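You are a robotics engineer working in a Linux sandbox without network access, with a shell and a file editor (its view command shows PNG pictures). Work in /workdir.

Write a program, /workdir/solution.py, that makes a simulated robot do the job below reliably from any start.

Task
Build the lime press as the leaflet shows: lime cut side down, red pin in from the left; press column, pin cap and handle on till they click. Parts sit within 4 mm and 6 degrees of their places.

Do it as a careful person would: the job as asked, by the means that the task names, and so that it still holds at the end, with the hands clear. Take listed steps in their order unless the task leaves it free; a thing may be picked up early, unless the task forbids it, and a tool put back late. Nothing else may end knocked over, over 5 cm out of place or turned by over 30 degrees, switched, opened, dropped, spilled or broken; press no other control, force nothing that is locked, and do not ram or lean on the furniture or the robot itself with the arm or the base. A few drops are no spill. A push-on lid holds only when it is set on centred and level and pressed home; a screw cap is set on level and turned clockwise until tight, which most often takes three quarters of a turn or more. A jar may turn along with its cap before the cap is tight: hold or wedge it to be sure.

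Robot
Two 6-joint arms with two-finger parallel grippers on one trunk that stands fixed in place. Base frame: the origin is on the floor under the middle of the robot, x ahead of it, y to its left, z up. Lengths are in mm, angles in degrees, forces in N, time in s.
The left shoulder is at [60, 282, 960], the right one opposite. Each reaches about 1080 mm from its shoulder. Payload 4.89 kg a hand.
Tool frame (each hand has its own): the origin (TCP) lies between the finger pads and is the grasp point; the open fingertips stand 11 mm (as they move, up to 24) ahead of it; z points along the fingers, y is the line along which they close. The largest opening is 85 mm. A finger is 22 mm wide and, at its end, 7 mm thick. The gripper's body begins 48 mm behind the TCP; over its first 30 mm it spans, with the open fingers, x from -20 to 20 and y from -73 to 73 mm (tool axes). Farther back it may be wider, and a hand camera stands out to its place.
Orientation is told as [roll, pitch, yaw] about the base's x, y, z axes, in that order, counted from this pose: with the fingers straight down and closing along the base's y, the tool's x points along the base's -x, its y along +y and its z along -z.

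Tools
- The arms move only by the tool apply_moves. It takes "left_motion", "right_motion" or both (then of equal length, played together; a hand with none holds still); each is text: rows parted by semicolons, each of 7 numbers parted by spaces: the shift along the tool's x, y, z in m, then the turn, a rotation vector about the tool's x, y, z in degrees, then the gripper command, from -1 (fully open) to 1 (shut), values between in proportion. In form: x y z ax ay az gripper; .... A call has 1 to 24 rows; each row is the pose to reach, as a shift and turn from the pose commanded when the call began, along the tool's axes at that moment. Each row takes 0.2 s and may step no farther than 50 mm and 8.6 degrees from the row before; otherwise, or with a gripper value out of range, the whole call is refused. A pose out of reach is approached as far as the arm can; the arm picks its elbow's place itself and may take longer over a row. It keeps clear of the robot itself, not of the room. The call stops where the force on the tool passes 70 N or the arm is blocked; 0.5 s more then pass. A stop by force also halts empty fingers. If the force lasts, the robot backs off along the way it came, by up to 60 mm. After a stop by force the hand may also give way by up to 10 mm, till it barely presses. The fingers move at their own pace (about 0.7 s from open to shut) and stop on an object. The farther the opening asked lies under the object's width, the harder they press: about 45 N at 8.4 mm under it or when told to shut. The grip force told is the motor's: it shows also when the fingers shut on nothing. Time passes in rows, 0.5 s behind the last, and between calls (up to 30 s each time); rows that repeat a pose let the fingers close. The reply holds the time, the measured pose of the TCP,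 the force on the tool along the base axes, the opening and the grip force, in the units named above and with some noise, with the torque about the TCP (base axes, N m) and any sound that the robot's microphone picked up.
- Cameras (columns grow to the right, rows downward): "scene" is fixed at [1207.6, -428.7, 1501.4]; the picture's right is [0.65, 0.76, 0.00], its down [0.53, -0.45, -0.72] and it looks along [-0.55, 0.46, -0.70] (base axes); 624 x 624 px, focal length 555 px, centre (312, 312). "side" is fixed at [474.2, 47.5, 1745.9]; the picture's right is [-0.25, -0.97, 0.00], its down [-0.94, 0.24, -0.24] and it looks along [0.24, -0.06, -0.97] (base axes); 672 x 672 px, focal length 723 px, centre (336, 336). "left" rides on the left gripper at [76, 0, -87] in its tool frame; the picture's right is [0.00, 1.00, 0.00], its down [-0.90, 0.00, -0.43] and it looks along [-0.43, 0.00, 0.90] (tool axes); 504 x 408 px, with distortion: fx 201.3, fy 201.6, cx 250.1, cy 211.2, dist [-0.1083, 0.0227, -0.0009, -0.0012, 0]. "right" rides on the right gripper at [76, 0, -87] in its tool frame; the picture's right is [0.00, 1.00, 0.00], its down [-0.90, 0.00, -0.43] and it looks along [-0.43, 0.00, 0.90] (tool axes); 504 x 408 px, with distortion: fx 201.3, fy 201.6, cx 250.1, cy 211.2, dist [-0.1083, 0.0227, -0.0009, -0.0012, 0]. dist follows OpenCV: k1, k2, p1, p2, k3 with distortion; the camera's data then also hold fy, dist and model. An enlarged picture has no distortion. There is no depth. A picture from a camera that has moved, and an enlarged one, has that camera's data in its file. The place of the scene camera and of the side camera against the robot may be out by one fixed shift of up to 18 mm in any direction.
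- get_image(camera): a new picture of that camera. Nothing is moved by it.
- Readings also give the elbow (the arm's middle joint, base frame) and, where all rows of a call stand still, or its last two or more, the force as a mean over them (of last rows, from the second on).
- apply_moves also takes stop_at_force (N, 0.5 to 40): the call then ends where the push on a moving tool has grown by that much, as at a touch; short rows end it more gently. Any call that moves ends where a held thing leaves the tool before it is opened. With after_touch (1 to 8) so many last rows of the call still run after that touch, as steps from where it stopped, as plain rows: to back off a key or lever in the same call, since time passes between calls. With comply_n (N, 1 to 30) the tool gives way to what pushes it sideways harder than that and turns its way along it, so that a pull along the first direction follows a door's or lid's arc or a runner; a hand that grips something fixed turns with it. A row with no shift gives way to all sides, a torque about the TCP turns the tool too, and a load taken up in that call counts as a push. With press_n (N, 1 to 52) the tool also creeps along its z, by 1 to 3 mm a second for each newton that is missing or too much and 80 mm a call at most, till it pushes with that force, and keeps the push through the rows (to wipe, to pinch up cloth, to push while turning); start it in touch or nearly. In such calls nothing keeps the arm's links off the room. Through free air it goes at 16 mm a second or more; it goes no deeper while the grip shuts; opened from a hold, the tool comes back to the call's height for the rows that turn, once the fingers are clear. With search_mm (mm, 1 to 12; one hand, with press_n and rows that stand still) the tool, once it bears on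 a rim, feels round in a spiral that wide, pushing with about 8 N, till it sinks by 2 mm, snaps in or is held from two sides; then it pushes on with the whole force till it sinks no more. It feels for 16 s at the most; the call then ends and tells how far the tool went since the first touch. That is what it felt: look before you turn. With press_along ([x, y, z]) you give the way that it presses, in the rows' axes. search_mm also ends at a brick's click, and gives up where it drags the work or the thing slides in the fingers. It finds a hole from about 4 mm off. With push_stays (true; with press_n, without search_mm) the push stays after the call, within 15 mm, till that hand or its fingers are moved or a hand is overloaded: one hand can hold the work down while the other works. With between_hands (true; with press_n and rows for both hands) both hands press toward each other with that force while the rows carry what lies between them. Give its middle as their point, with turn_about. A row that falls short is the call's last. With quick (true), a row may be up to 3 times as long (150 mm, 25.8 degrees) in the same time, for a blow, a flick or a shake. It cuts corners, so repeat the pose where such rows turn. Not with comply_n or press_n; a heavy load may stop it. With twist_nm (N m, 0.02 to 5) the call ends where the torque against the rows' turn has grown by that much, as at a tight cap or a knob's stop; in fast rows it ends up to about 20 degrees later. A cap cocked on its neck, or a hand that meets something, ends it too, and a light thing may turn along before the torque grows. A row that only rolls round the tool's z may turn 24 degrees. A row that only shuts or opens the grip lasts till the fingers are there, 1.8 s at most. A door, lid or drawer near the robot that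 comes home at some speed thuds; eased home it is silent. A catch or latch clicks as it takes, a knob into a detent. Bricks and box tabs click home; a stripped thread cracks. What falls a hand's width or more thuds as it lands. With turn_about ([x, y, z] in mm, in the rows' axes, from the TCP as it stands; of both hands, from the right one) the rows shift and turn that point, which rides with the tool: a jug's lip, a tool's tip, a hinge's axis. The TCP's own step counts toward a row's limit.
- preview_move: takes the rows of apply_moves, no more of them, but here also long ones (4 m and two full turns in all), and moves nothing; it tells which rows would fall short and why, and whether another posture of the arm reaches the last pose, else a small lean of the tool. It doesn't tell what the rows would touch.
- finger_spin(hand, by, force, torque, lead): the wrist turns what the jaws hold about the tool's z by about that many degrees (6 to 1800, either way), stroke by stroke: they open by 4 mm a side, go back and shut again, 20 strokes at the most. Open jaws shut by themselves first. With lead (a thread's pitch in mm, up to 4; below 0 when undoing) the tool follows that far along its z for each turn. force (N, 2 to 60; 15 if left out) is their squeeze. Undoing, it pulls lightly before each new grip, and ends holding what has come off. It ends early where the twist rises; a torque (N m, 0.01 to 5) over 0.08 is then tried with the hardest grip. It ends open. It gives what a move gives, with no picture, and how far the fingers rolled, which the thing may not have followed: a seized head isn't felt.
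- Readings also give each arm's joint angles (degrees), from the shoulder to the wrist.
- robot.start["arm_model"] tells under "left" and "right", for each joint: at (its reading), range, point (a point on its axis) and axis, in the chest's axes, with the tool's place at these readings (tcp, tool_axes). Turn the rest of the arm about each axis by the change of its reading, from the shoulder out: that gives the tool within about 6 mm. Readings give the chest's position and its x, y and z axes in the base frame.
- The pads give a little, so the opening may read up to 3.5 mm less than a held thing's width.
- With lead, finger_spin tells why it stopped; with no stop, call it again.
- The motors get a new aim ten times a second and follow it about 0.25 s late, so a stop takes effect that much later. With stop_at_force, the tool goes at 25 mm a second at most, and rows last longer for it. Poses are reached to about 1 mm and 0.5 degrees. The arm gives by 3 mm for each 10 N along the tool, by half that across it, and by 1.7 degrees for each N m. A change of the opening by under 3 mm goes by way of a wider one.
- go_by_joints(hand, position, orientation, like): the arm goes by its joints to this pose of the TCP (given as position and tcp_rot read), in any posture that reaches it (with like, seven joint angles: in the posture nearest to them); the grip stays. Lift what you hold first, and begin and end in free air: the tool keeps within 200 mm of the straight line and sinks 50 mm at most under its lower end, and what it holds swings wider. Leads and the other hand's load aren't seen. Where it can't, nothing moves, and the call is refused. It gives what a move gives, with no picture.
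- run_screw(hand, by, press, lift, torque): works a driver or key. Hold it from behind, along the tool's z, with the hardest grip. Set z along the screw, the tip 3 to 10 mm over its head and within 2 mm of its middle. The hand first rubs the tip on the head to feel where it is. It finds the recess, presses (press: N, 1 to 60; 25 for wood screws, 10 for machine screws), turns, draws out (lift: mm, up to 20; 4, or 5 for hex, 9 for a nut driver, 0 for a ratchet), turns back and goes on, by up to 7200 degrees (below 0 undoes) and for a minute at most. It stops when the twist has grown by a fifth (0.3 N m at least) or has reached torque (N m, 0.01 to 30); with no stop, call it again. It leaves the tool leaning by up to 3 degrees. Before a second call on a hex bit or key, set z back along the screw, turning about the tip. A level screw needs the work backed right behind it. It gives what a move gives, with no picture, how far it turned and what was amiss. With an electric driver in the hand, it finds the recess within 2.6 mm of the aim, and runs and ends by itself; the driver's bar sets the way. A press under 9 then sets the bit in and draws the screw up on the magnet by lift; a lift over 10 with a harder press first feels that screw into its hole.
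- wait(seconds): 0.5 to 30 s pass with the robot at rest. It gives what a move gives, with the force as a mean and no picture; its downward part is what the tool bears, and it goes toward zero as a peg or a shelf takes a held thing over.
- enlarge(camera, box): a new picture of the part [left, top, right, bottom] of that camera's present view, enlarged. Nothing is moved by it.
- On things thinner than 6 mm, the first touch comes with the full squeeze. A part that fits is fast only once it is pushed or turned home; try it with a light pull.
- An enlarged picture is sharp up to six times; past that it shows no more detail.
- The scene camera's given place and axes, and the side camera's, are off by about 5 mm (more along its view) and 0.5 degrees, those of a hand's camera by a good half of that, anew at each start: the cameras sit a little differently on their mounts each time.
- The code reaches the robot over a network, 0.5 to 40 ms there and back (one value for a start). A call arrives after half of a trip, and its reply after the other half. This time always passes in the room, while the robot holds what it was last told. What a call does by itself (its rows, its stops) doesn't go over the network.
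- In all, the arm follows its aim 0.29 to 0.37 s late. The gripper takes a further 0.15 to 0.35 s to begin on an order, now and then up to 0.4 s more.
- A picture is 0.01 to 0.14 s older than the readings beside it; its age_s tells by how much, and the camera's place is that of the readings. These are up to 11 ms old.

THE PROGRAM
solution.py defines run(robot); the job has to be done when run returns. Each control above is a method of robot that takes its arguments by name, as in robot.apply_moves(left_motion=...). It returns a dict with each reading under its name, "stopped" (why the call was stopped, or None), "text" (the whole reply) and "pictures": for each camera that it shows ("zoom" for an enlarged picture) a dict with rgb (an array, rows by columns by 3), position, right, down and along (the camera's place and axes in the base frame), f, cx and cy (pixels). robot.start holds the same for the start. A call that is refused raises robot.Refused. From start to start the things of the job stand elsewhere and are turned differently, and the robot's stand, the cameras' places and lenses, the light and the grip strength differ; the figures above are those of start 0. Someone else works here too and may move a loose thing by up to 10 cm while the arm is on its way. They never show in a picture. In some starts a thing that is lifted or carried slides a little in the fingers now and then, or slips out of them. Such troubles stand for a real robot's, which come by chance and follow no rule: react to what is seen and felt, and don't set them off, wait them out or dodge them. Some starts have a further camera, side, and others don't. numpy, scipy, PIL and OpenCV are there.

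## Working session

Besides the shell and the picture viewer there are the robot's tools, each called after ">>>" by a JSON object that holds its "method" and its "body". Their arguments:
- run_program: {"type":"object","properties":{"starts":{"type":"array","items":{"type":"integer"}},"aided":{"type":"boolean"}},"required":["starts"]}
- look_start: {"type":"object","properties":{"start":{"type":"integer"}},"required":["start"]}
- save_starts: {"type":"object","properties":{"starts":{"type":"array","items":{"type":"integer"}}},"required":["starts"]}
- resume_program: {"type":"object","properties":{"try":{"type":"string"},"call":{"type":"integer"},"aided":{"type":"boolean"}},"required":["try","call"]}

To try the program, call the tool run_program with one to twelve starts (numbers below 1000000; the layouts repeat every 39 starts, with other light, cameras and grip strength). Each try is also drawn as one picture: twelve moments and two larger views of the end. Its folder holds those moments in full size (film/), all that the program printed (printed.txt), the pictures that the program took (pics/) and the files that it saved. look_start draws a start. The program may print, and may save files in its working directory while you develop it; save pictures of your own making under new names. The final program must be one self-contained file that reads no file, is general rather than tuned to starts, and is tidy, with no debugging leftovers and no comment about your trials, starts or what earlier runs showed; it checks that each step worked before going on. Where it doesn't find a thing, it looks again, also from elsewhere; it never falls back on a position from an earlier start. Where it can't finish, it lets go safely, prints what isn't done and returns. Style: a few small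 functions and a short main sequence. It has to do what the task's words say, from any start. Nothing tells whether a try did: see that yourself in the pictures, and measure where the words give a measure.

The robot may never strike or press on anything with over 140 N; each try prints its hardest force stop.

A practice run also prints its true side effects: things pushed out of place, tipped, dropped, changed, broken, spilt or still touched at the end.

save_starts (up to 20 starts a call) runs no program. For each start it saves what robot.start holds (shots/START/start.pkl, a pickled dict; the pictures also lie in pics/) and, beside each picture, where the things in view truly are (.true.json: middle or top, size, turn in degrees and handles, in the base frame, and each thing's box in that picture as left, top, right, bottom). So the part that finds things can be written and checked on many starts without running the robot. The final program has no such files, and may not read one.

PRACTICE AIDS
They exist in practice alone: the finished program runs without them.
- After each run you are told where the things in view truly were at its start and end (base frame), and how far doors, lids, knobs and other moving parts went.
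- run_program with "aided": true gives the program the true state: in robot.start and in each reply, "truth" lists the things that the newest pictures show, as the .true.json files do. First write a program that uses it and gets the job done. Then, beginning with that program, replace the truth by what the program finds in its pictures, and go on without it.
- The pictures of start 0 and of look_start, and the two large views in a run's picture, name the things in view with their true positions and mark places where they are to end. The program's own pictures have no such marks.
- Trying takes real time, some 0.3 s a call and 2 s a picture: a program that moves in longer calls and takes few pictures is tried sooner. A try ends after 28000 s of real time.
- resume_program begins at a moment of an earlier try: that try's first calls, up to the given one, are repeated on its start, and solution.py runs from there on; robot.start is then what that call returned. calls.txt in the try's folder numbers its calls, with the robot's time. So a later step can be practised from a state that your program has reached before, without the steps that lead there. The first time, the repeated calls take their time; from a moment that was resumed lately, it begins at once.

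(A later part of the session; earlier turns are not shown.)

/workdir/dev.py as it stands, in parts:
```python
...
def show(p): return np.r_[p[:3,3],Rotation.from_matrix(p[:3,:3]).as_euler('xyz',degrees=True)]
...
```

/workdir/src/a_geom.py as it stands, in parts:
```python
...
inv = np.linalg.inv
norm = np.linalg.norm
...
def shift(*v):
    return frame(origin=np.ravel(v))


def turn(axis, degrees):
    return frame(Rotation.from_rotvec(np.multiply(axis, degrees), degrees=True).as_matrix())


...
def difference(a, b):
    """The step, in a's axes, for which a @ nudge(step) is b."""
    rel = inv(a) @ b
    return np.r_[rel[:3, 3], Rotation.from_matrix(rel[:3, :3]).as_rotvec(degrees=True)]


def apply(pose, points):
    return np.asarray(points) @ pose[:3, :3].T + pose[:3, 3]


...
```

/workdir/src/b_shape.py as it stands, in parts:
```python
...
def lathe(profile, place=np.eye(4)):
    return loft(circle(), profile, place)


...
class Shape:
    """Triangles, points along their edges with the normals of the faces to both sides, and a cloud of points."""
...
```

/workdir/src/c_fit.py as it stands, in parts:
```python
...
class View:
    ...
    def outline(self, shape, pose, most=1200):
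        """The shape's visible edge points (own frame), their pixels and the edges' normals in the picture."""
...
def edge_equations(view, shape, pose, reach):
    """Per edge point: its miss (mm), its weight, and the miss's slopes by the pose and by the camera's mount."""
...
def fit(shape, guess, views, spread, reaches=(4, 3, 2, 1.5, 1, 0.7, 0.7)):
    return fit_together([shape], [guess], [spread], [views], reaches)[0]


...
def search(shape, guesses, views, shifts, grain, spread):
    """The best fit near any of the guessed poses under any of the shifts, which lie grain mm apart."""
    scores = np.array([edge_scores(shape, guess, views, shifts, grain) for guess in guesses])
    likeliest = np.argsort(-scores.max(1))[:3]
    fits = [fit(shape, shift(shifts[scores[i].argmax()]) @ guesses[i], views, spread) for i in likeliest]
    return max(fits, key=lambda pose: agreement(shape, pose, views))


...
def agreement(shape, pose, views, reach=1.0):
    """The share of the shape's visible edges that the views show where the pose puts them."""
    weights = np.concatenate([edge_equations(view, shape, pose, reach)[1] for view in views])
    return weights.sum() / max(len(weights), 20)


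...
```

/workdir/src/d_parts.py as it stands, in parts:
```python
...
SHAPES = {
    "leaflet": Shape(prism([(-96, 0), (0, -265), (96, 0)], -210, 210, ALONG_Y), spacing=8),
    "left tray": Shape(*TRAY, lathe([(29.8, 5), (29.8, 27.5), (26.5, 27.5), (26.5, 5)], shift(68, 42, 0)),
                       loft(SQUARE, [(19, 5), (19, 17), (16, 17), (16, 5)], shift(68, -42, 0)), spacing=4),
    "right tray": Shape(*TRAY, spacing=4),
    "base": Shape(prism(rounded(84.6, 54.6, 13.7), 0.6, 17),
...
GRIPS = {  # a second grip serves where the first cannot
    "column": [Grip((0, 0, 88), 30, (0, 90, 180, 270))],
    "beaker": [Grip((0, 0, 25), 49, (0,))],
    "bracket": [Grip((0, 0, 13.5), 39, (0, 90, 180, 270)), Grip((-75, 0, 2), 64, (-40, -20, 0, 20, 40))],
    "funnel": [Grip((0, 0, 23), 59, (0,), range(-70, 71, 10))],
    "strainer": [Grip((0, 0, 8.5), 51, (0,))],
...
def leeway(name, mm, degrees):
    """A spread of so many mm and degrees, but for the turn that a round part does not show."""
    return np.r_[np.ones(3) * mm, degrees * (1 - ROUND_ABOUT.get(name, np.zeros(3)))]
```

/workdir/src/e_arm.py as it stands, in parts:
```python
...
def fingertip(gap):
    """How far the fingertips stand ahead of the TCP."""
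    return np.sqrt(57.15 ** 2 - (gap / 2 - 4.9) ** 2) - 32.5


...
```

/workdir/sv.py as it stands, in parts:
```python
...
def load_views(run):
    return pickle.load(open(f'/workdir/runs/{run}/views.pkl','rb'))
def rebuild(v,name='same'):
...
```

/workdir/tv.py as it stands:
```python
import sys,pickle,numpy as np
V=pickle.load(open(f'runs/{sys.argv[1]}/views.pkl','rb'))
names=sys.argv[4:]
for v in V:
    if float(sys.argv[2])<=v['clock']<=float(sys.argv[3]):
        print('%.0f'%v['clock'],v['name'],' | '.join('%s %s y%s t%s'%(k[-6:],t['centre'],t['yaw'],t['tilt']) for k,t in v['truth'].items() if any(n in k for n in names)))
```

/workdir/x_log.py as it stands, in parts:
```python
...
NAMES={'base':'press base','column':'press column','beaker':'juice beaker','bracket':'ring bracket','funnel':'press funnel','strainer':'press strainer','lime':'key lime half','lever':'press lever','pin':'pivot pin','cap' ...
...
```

>>> {"method": "run_program", "body": {"starts": [2], "aided": true}}

```text
start 2: the program ran to its end; ended at 189 s after 96 calls; force stops 0; side effects: none; picture: runs/031_start2/film.png
truly, at the start (base frame, mm): press base middle [764.0, -50.0, 749.0], turned -92.0 degrees; juice beaker middle [769.0, -276.0, 771.0], turned 104.0 degrees; ring bracket middle [664.0, 200.0, 762.0], turned -90.0 degrees; press funnel middle [780.0, 202.0, 762.0], turned -90.0 degrees; press strainer middle [601.0, -396.0, 748.0], turned 99.0 degrees; key lime half middle [725.0, -404.0, 751.0], turned -75.0 degrees; press lever middle [751.0, -175.0, 759.0], turned -90.0 degrees; pivot pin middle [652.0, 111.0, 756.0], turned 90.0 degrees; press column middle [771.0, 302.0, 812.0], turned -7.0 degrees; pin cap middle [624.0, -185.0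, 756.0], turned 96.0 degrees; lever handle middle [652.0, -235.0, 757.0], turned -90.0 degrees; left press parts tray middle [712.0, 160.0, 754.0], turned -90.0 degrees; right press parts tray middle [712.0, -230.0, 748.0], turned -90.0 degrees
truly, at the end (base frame, mm): press base middle [764.0, -50.0, 749.0], turned -92.0 degrees; juice beaker middle [769.0, -276.0, 771.0], turned 104.0 degrees; ring bracket middle [664.0, 200.0, 762.0], turned -90.0 degrees; press funnel middle [780.0, 202.0, 762.0], turned -90.0 degrees; press strainer middle [601.0, -396.0, 748.0], turned 99.0 degrees; key lime half middle [725.0, -404.0, 751.0], turned -75.0 degrees; press lever middle [751.0, -175.0, 759.0], turned -90.0 degrees; pivot pin middle [652.0, 111.0, 756.0], turned 90.0 degrees; press column middle [771.0, 302.0, 812.0], turned -7.0 degrees; pin cap middle [624.0, -185.0, 756.0], turned 96.0 degrees; lever handle middle [652.0, -235.0, 757.0], turned -90.0 degrees; left press parts tray middle [712.0, 160.0, 754.0], turned -90.0 degrees; lime press leaflet middle [1049.0, 26.0, 873.0], turned -80.0 degrees; right press parts tray middle [712.0, -230.0, 748.0], turned -90.0 degrees
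-2.6  1.4] [ 0.4 -2.6  1.4] rot [-0.1  0.2  0.2]
[702. 130. 940.] step 48 [-0.1 -1.6 -0.5] [-0.1 -1.5 -0.6] [-0.1 -1.6 -0.6] [-0.1 -1.6 -0.6] rot [-0.2  0.2  0.1]
[702. 130. 935.] step 48 [-0.7 -0.7 -0.7] [-0.6 -0.8 -0.6] [-0.6 -0.8 -0.6] [-0.6 -0.8 -0.6] rot [-0.2  0.2  0.1]
[702. 130. 895.] step 4 [-0.4 -0.6  0. ] [-0.5 -0.6  0.2] [-0.4 -0.6  0.1] [-0.5 -0.6  0.1] rot [-0.2  0.2  0.1]
[703. 131. 895.] step 48 [-0.6 -0.5  0. ] [-0.6 -0.6  0.1] [-0.6 -0.5  0. ] [-0.6 -0.5  0. ] rot [-0.2  0.2  0.1]
[800. 300. 950.] step 48 [-0.7  0.2 -0.4] [-0.7  0.1 -0.3] [-0.7  0.1 -0.3] [-0.7  0.1 -0.3] rot [ 0.1  0.  -0. ]
[900. 300. 950.] step 48 [-0.1  1.5 -0.5] [ 0.1  1.4 -0.9] [ 0.1  1.4 -0.9] [ 0.1  1.5 -0.9] rot [ 0.1  0.  -0. ]
[850. 300. 940.] step 48 [0.6 0.2 0.1] [0.5 0.2 0.2] [0.5 0.2 0.2] [0.5 0.2 0.2] rot [ 0.1  0.  -0. ]
[850. 300. 935.] step 48 [ 0.9 -0.7  0. ] [ 0.8 -0.7  0. ] [ 0.8 -0.7  0. ] [ 0.8 -0.7  0. ] rot [ 0.1  0.  -0. ]
[850. 300. 895.] step 4 [-0.7 -0.1 -0.6] [-0.7  0.  -0.6] [-0.7  0.  -0.6] [-0.7  0.  -0.6] rot [ 0.1  0.  -0. ]
[851. 301. 895.] step 48 [ 0.4 -0.4 -0.5] [ 0.6 -0.4 -0.5] [ 0.6 -0.4 -0.5] [ 0.6 -0.4 -0.5] rot [ 0.1  0.  -0. ]
[500.   0. 950.] step 48 [-1.9 -1.   3.1] [-1.8 -0.9  3. ] [-1.8 -0.9  3. ] [-1.8 -0.9  3. ] rot [0.2 0.1 0.1]
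[600.   0. 950.] step 48 [0.8 0.  1.5] [ 0.6 -0.1  1.5] [ 0.6 -0.1  1.4] [ 0.6 -0.1  1.4] rot [0.2 0.1 0.1]
[550.   0. 940.] step 48 [ 0.  -1.5  0.4] [ 0.1 -1.5  0.4] [ 0.1 -1.5  0.4] [ 0.1 -1.5  0.4] rot [ 0.2  0.1 -0. ]
[550.   0. 935.] step 48 [-0.5 -0.7  0.2] [-0.5 -0.8  0.3] [-0.5 -0.8  0.3] [-0.5 -0.8  0.3] rot [0.2 0.1 0.1]
[550.   0. 895.] step 4 [ 0.8 -0.2 -0.1] [ 0.8 -0.2  0. ] [ 0.8 -0.2  0. ] [ 0.8 -0.2  0. ] rot [0.2 0.1 0.1]
[551.   1. 895.] step 48 [-0.3  0.  -0.1] [-0.4  0.  -0.1] [-0.4  0.  -0.1] [-0.4  0.  -0.1] rot [0.2 0.1 0.1]
[652. 130. 950.] step 48 [ 0.4 -2.   0.2] [ 0.4 -2.   0.2] [ 0.4 -2.   0.2] [ 0.4 -2.   0.2] rot [0.  0.  0.1]
[752. 130. 950.] step 48 [0.2 0.8 2.9] [0.1 1.  3. ] [0.1 1.  3. ] [0.1 1.  3. ] rot [0.  0.  0.1]
[702. 130. 940.] step 48 [ 0.2 -0.3  0.6] [ 0.3 -0.2  0.5] [ 0.3 -0.2  0.5] [ 0.3 -0.2  0.5] rot [0.  0.  0.1]
[702. 130. 935.] step 48 [-0.3  0.3  0.3] [-0.3  0.3  0.3] [-0.3  0.3  0.3] [-0.3  0.3  0.3] rot [0. 0. 0.]
[702. 130. 895.] step 4 [-0.5  0.   0.2] [-0.4  0.1  0.4] [-0.4  0.1  0.3] [-0.4  0.1  0.3] rot [0. 0. 0.]
[703. 131. 895.] step 48 [-0.4  0.2  0.1] [-0.4  0.2  0.2] [-0.4  0.2  0.2] [-0.4  0.1  0.2] rot [0. 0. 0.]
clock 189 cpu 1
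```

```bash
cd /workdir && python3 tv.py 028_start21 355 400 "lime half" base | cut -c1-150 | head -8; python3 sv.py 028_start21 374 395 4; cat > t10.py <<'EOF'
from sv import *
V=load_views('028_start32'); v=V[-1]
print({n:show(p).round().tolist() for n,p in v['things'].items()})
print({k:(t['centre'],t['yaw']) for k,t in v['truth'].items()})
EOF
python3 t10.py; grep -n "find\|truth" runs/028_start32/log.txt | head -24 | cut -c1-150
```

```text
356 lime s base [753.0, 25.0, 749.0] y-92.0 t0 | e half [607.0, -16.0, 751.0] y-86.0 t0
382 None s base [753.0, 25.0, 749.0] y-92.0 t0 | e half [877.0, -31.0, 751.0] y39.0 t180
382 None s base [753.0, 25.0, 749.0] y-92.0 t0 | e half [877.0, -31.0, 751.0] y39.0 t180
382 None s base [753.0, 25.0, 749.0] y-92.0 t0 | e half [877.0, -31.0, 751.0] y39.0 t180
382 None s base [753.0, 25.0, 749.0] y-92.0 t0 | e half [877.0, -31.0, 751.0] y39.0 t180
387 None s base [753.0, 25.0, 749.0] y-92.0 t0 | e half [877.0, -31.0, 751.0] y39.0 t180
387 None s base [753.0, 25.0, 749.0] y-92.0 t0 | e half [877.0, -31.0, 751.0] y39.0 t180
387 None s base [753.0, 25.0, 749.0] y-92.0 t0 | e half [877.0, -31.0, 751.0] y39.0 t180
12 (971, 1600, 3)
{'base': [709.0, 29.0, 740.0, -0.0, 0.0, -14.0], 'leaflet': [941.0, 58.0, 740.0, 0.0, 0.0, 0.0], 'left tray': [611.0, 210.0, 740.0, -0.0, 0.0, 0.0], 'right tray': [611.0, -182.0, 740.0, -0.0, -0.0, 0.0], 'bracket': [606.0, 251.0, 744.0, -0.0, 0.0, 0.0], 'lever': [707.0, -125.0, 762.0, -0.0, -0.0, 1.0], 'lime': [686.0, -349.0, 741.0, -0.0, -0.0, -0.0], 'funnel': [752.0, 265.0, 744.0, 3.0, 25.0, 30.0], 'pin': [549.0, 175.0, 753.0, -0.0, 0.0, 3.0], 'handle': [588.0, -186.0, 755.0, -0.0, 0.0, -0.0], 'beaker': [491.0, -342.0, 742.0, -0.0, 0.0, -45.0], 'strainer': [801.0, -286.0, 741.0, -0.0, -0.0, 0.0], 'cap': [534.0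, -136.0, 753.0, -0.0, 0.0, -91.0], 'column': [763.0, 15.0, 746.0, -0.0, 0.0, -14.0]}
{'press base': ([709.0, 28.0, 749.0], -104.0), 'juice beaker': ([490.0, -341.0, 766.0], -9.0), 'ring bracket': ([560.0, 254.0, 762.0], -88.0), 'press funnel': ([758.0, 268.0, 757.0], 67.0), 'press strainer': ([802.0, -286.0, 748.0], 63.0), 'key lime half': ([684.0, -349.0, 751.0], -62.0), 'press lever': ([653.0, -130.0, 759.0], -91.0), 'pivot pin': ([551.0, 165.0, 756.0], 97.0), 'press column': ([762.0, 14.0, 818.0], -103.0), 'pin cap': ([526.0, -137.0, 756.0], 0.0), 'lever handle': ([553.0, -187.0, 757.0], -91.0), 'right press parts tray': ([613.0, -184.0, 748.0], -91.0), 'left press parts tray': ([610.0, 216.0, 754.0], -88.0), 'lime press leaflet': ([936.0, 54.0, 873.0], -89.0)}
1:   9 find base [(0.5, 0.89), (0.24, 0.79), (0.18, 0.74), (0.15, 0.65), (0.14, 0.56)]
2:   9      vs truth base [ 0.7  3.7 -4.1] 0 tilt 0
3:   9      vs truth leaflet [ 5.  11.9 -4.4] 2 tilt 0
5:  58      vs truth base [ 0.1  0.  -0.3] 1 tilt 0
6:  58      vs truth leaflet [ 4.5  4.4 -0.6] -1 tilt 0
7:  58 find left tray [(0.35, 0.57)]
8:  58      vs truth left tray [-1.3  0.1 -0.7] 0 tilt 0
9:  58 find right tray [(0.22, 0.2)]
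10:  58      vs truth right tray [-0.5 -1.5 -0.1] 0 tilt 0
11:  58 find bracket [(0.35, 0.61)]
12:  58      vs truth bracket [-2.1  0.4 -1.5] 0 tilt 0
13:  58 find lever [(0.38, 0.66)]
14:  58      vs truth lever [-0.5 -0.5 -0.8] 1 tilt 90
15:  58 find lime [(0.49, 0.6)]
16:  58      vs truth lime [ 1.5 -0.2  2. ]  tilt 0
17:  58 find funnel [(0.38, 0.79)]
18:  58      vs truth funnel [-1.5 -0.5  1.5]  tilt 16
19:  58 find pin [(0.36, 0.6)]
20:  58      vs truth pin [-1.8  0.2 -2.7] 3 tilt 90
21:  58 find handle [(0.44, 0.64)]
22:  58      vs truth handle [ 1.1 -1.  -2. ] 0 tilt 90
23:  58 find beaker [(0.1, 0.17), (0.07, 0.11), (0.05, 0.1), (0.05, 0.1), (0.05, 0.09)]
24:  90 find beaker [(0.13, 0.27), (0.26, 0.26), (0.04, 0.25), (0.05, 0.24), (0.13, 0.21)]
25:  90      vs truth beaker [ 0.5 -1.5  2.1]  tilt 0
```

View /workdir/v/sv.png

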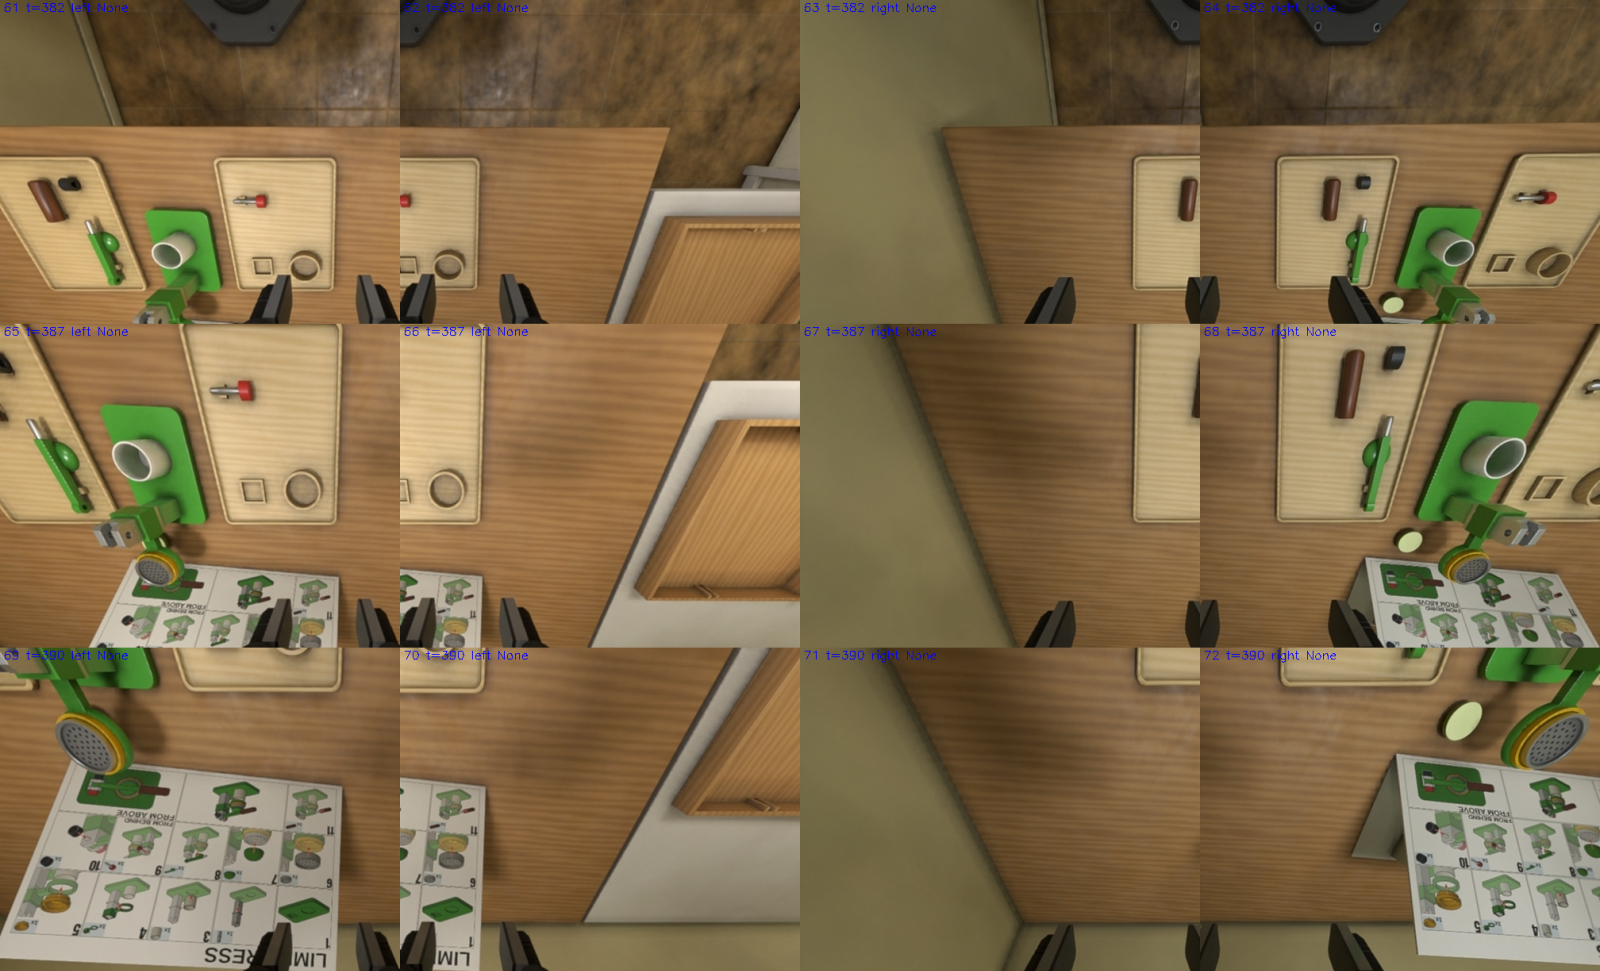

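```bash
cd /workdir && cat > t11.py <<'EOF'
from sv import *
data=[]
for run in ('028_start0','028_start38','028_start21'):
    V=load_views(run)
    vs=[v for v in V if v['name']=='lime']
    t=vs[0]['truth'][NAMES['lime']]['centre']
    data.append(([rebuild(v) for v in vs[:2]],shift(t[0],t[1],740),(1,1,.2,0,0,0)))
    for v in vs:
        if v['load']:
            t=v['truth'][NAMES['lime']]
            if t['tilt']<3: data.append(([rebuild(v)],shift(np.array(t['centre'])-(0,0,11)),(.7,.7,.5,1,1,0)))
def prof(r,h,p,z0):
    a=np.radians(np.arange(0,91,7.5)); return [(0,0),(r,0)]*(z0>0)+[(0,0)]*(z0==0)+[(r*np.cos(t)**p,z0+(h-z0)*np.sin(t)**p) for t in a[:-1]]+[(0,h)]
for r,h,p,z0 in [(21.1,24.4,1,0),(21,22,1,0),(21,23,1,0),(20.7,22,1,0),(20.7,23,1,0),(21,22,.93,0),(21,22,1,2),(20.7,22,1,2),(20.5,22,.93,0),(21,21,1,0)]:
    S=Shape(lathe(prof(r,h,p,z0)),spacing=1.5); out=[]
    for views,g,sp in data:
        q=fit(S,g,views,np.array(sp)*2,(2,1.5,1,.7,.7,.7)); out.append((agreement(S,q,views,.6),*(q-g)[:3,3]))
    out=np.array(out); print(r,h,p,z0,out[:,0],'%.3f'%out[:,0].mean(),'dz',out[:,3])
EOF
python3 t11.py
```

```text
21.1 24.4 1 0 [0.54 0.45 0.41 0.64 0.48] 0.504 dz [0.08 0.09 0.08 0.25 0.01]
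21 22 1 0 [0.31 0.39 0.27 0.41 0.28] 0.331 dz [0.07 0.34 0.02 0.13 0.06]
21 23 1 0 [0.37 0.53 0.32 0.41 0.36] 0.397 dz [0.11 0.39 0.04 0.37 0.07]
20.7 22 1 0 [0.23 0.31 0.22 0.47 0.26] 0.298 dz [0.04 0.22 0.01 0.05 0.04]
20.7 23 1 0 [0.25 0.36 0.27 0.48 0.26] 0.323 dz [0.06 0.44 0.02 0.07 0.05]
21 22 0.93 0 [0.45 0.53 0.36 0.44 0.43] 0.443 dz [0.12 0.28 0.05 0.42 0.07]
21 22 1 2 [0.53 0.5  0.33 0.48 0.49] 0.465 dz [0.11 0.26 0.09 0.37 0.05]
20.7 22 1 2 [0.29 0.47 0.31 0.48 0.33] 0.374 dz [0.1  0.37 0.02 0.11 0.05]
20.5 22 0.93 0 [0.27 0.34 0.27 0.48 0.29] 0.329 dz [0.05 0.26 0.01 0.04 0.02]
21 21 1 0 [0.32 0.3  0.28 0.41 0.28] 0.318 dz [0.04 0.23 0.01 0.12 0.02]
```

```bash
cd /workdir && cat > t11.py <<'EOF'
from sv import *
data=[]
for run in ('028_start0','028_start38','028_start21'):
    V=load_views(run)
    vs=[v for v in V if v['name']=='lime']
    t=vs[0]['truth'][NAMES['lime']]['centre']
    data.append(([rebuild(v) for v in vs[:2]],shift(t[0],t[1],740),(1,1,.2,0,0,0)))
    for v in vs:
        if v['load']:
            t=v['truth'][NAMES['lime']]
            if t['tilt']<3: data.append(([rebuild(v)],shift(np.array(t['centre'])-(0,0,11)),(.7,.7,.3,1,1,0)))
A=np.radians(np.arange(0,91,7.5)); R=1/np.hypot(np.cos(A)/21.1,np.sin(A)/24.4)
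for it in range(6):
    S=Shape(lathe([(0,0)]+list(zip(R*np.cos(A),R*np.sin(A)))),spacing=1.); E=[];ag=[]
    for views,g,sp in data:
        q=fit(S,g,views,np.array(sp)*2,(2,1.5,1,.7,.7,.7)); ag.append(agreement(S,q,views,.6))
        for v in views:
            pts,_,_=v.outline(S,q); m,w,bp,_=edge_equations(v,S,q,1.5)
            gain=(bp[:,:3]*pts).sum(1)/norm(pts,axis=1); el=np.degrees(np.arctan2(pts[:,2],np.hypot(*pts[:,:2].T)))
            E.append(np.c_[el,m*gain*w,gain**2*w])
    E=np.vstack(E); K=np.exp(-((E[:,0]-np.degrees(A)[:,None])/6)**2)
    d=K@E[:,1]/(K@E[:,2]+3); print(np.round(ag,2),(K@E[:,2]).round()); R=R+d
print(np.c_[np.degrees(A),R,R*np.cos(A),R*np.sin(A)])
EOF
python3 t11.py
```

```text
[0.54 0.48 0.4  0.64 0.48] [338. 146.  95. 108. 140. 182. 180.  88.  12.   0.   0.   0.   0.]
[0.56 0.44 0.47 0.71 0.5 ] [338. 140.  84. 123. 165. 198. 171.  57.   6.   0.   0.   0.   0.]
[0.56 0.4  0.49 0.72 0.49] [336. 140.  83. 138. 175. 207. 158.  53.   6.   0.   0.   0.   0.]
[0.57 0.37 0.5  0.72 0.48] [333. 141.  80. 148. 180. 222. 152.  44.   4.   0.   0.   0.   0.]
[0.57 0.35 0.51 0.72 0.48] [333. 143.  75. 152. 186. 226. 153.  41.   4.   0.   0.   0.   0.]
[0.56 0.35 0.52 0.72 0.48] [334. 145.  66. 150. 187. 233. 156.  34.   2.   0.   0.   0.   0.]
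[[ 0.   21.15 21.15  0.  ]
 [ 7.5  21.26 21.08  2.78]
 [15.   21.37 20.64  5.53]
 [22.5  21.85 20.19  8.36]
 [30.   22.13 19.16 11.06]
 [37.5  22.4  17.77 13.64]
 [45.   22.68 16.04 16.04]
 [52.5  22.96 13.98 18.22]
 [60.   23.33 11.66 20.2 ]
 [67.5  23.81  9.11 22.  ]
 [75.   24.13  6.25 23.31]
 [82.5  24.33  3.18 24.12]
 [90.   24.4   0.   24.4 ]]
```

```bash
cd /workdir && cat > t12.py <<'EOF'
import sys
from sv import *
W={n:g[0].width for n,g in GRIPS.items()}
for run in sys.argv[1:]:
    print(run); V=load_views(run); seen=set()
    for v in V:
        if v['load'] and v['name']==v['load'] and v['name'] not in seen:
            name=v['name']; seen.add(name); t=v['truth'][NAMES[name]]; held=v['things'][name]; shape=SHAPES[name]; views=[rebuild(v)]
            tool,gap=v['hands'][v['side']]
            local=apply(inv(tool)@held,shape.cloud); touch=local[(abs(local[:,0])<11)&(local[:,2]<fingertip(gap))]
            touch=touch[abs(touch[:,1])>abs(touch[:,1]).max()-1.5]; pads=tool@shift(touch.mean(0)*(1,0,1))
            kept=held
            for k in range(2): kept=fit(shape,kept,views,leeway(name,1,.5),(2,1.5,1,.7,.7))
            swung=[pads@turn(Y,a)@inv(pads)@held for a in range(-20,21,4)]
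            slid=search(shape,swung,views,np.outer(np.arange(-14,5,1.5),Z),1.5,leeway(name,1,2))
            pts=shape.points; mid=(pts.min(0)+pts.max(0))/2
            print('  %-9s'%name,'err0',(apply(held,mid)-t['centre']).round(1),'kept %.2f'%agreement(shape,kept,views),(apply(kept,mid)-t['centre']).round(1),'slid %.2f'%agreement(shape,slid,views),(apply(slid,mid)-t['centre']).round(1),difference(pads,slid@inv(held)@pads)[4].round(),'tilt',t['tilt'],inv(tool)[:3]@pads[:,3])
EOF
python3 t12.py 028_start0 028_start38 028_start21 030_start21 030_start2 030_start38 030_start0; python3 sv.py 030_start38 58 100 4
```

```text
028_start0
  column    err0 [ 0.8 -0.9 -0.4] kept 0.53 [ 0.1 -1.7 -0.2] slid 0.50 [ 0.3 -1.7 -0.4] -0.0 tilt 0 [-0.49  0.   -5.23]
  beaker    err0 [-0.9 -0.7  0.9] kept 0.66 [-0.4  0.1  0.2] slid 0.64 [-0.5 -0.   0.2] 0.0 tilt 0 [-1.75  0.    8.41]
  bracket   err0 [-0.   1.6 -1. ] kept 0.57 [ 0.5  0.1 -1. ] slid 0.53 [ 0.2  0.3 -2.4] -0.0 tilt 0 [-0.99  0.   11.81]
  funnel    err0 [ 1.4 -0.4 -0.6] kept 0.71 [ 0.8 -1.5 -0.4] slid 0.70 [ 0.7 -1.3 -0.1] 0.0 tilt 1 [ 3.63  0.   15.11]
  strainer  err0 [-0.8 -0.4  0.9] kept 0.66 [-0.6  0.2  0.8] slid 0.63 [-1.   0.1  1.2] 0.0 tilt 1 [ 0.79 -0.   16.89]
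  lime      err0 [ 0.9 -0.5  1.8] kept 0.51 [ 0.3 -1.   1.5] slid 0.54 [-0.3 -0.5 -2. ] -20.0 tilt 2 [ 1.    0.   19.89]
  lever     err0 [-0.9  0.3 -0.6] kept 0.49 [-0.8  0.5 -0.5] slid 0.48 [-1.3  0.5 -2. ] 4.0 tilt 90 [ 0.23  0.   18.17]
  pin       err0 [ 0.8 -1.3 -0.9] kept 0.60 [ 0.3 -1.4 -0.7] slid 0.62 [ 0.5 -1.2 -0.3] 0.0 tilt 90 [-4.41 -0.   20.65]
  cap       err0 [ 0.4 -0.1 -0.1] kept 0.71 [-0.1 -0.1 -0.2] slid 0.68 [ 0.   0.  -0.4] 0.0 tilt 90 [-3.84  0.   19.43]
028_start38
  column    err0 [ 0.8  0.4 -0.2] kept 0.49 [0.5 0.9 0. ] slid 0.47 [ 0.6  0.8 -0.2] -0.0 tilt 0 [-0.11 -0.   -5.02]
  beaker    err0 [ 0.3 -0.1  0.5] kept 0.66 [ 0.5 -0.2  0.5] slid 0.66 [ 0.6 -0.2  0.4] 0.0 tilt 0 [-1.52  0.    6.77]
  bracket   err0 [-0.1  0.1 -0.9] kept 0.56 [-0.   0.8 -0.4] slid 0.56 [-0.2  0.9 -0.1] -0.0 tilt 0 [-0.67  0.   10.91]
  funnel    err0 [0.1 0.1 0.7] kept 0.56 [ 0.2 -0.   0.8] slid 0.61 [ 0.3 -0.   0.6] -0.0 tilt 2 [ 1.14  0.   14.6 ]
  strainer  err0 [1.  0.2 0.4] kept 0.68 [-0.5 -0.2  0.5] slid 0.56 [ 0.8 -0.1 -1.2] -1.0 tilt 0 [-1.18  0.   16.94]
  lime      err0 [-0.1 -0.2  3.1] kept 0.66 [-0.3 -0.1  2.6] slid 0.70 [-0.   0.   2.5] 4.0 tilt 2 [-0.53  0.   20.56]
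  lever     err0 [ 0.5 -0.4 -0.2] kept 0.60 [-0.2  0.1 -0.2] slid 0.58 [-0.1  0.1 -1.7] 0.0 tilt 90 [-0.13  0.   18.04]
  pin       err0 [ 0.4  0.  -0.4] kept 0.62 [ 0.8 -0.  -0.5] slid 0.56 [ 0.7  0.2 -0.1] 0.0 tilt 90 [-4.89  0.   20.79]
  cap       err0 [ 0.6 -0.   0.9] kept 0.66 [ 0.2 -0.1  0.9] slid 0.63 [0.3 0.1 0.7] 0.0 tilt 90 [-3.9  -0.   19.89]
028_start21
  column    err0 [-0.6 -0.9  0. ] kept 0.43 [-1.  -0.5 -0.1] slid 0.45 [-0.8 -0.5 -0.3] -0.0 tilt 1 [-1.43  0.   -3.21]
  beaker    err0 [0.1 0.5 0.9] kept 0.67 [0.4 0.8 0.5] slid 0.67 [0.4 0.8 0.6] 0.0 tilt 0 [0.41 0.   8.75]
  bracket   err0 [ 0.6  0.5 -1.2] kept 0.57 [-0.4 -0.  -1. ] slid 0.57 [-0.4 -0.2 -1.2] 0.0 tilt 1 [-0.67  0.   11.36]
  funnel    err0 [-0.9 -0.2  0.5] kept 0.65 [-0.9 -0.4  0.4] slid 0.68 [-0.8 -0.4  0.3] -0.0 tilt 1 [ 1.   -0.   14.89]
  strainer  err0 [0.4 0.1 1.7] kept 0.45 [0.2 0.1 1.9] slid 0.65 [-0.2 -0.2  0.4] 4.0 tilt 5 [ 3.73  0.   17.32]
030_start21
  column    err0 [ 0.7 -0.7  0.4] kept 0.44 [-0.4 -0.8  0.7] slid 0.42 [-0.1 -0.8  0.4] -0.0 tilt 0 [-0.55  0.   -3.76]
  pin       err0 [-0.1 -0.1 -0.8] kept 0.42 [-0.3 -0.3 -0.4] slid 0.54 [-0.2 -0.1  0. ] 1.0 tilt 91 [-4.71  0.   20.65]
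030_start2
  column    err0 [-0.3 -0.3  0.1] kept 0.45 [ 0.4 -0.6  0.2] slid 0.44 [-0.  -0.6  0.8] -0.0 tilt 0 [-0.46 -0.   -3.73]
  pin       err0 [ 0.1 -1.4 -0.4] kept 0.69 [ 0.5 -1.6  0. ] slid 0.75 [ 0.5 -1.3  0.2] 0.0 tilt 90 [-3.71  0.   20.65]
030_start38
  column    err0 [ 0.2 -1.3  0.1] kept 0.22 [ 0.3 -1.6 -0.4] slid 0.39 [ 0.6 -0.1 -0.5] 0.0 tilt 0 [ 0.23  0.   -5.69]
  pin       err0 [0.2 0.8 0.1] kept 0.68 [ 1.1  0.8 -0.2] slid 0.60 [ 0.9  0.7 -0.3] -0.0 tilt 89 [-4.87  0.   20.94]
  cap       err0 [-0.6 -1.4  0.3] kept 0.67 [-1.  -1.5  0.4] slid 0.63 [-0.9 -1.3  0.2] 0.0 tilt 90 [-2.5  -0.   20.78]
030_start0
  column    err0 [ 1.8 -0.3 -0.5] kept 0.44 [ 0.9 -1.1 -0.2] slid 0.48 [ 1.1 -1.1 -0.5] -0.0 tilt 0 [-0.6   0.   -3.79]
  pin       err0 [-0.1 -1.3 -1. ] kept 0.66 [-0.6 -1.3 -0.9] slid 0.63 [-0.6 -1.  -0.6] 0.0 tilt 90 [-4.8   0.   20.63]
  cap       err0 [ 0.1 -0.  -0.1] kept 0.72 [-0.3 -0.  -0.1] slid 0.70 [-0.2  0.1 -0.3] 0.0 tilt 90 [-3.48 -0.   19.08]
11 (971, 1600, 3)
```

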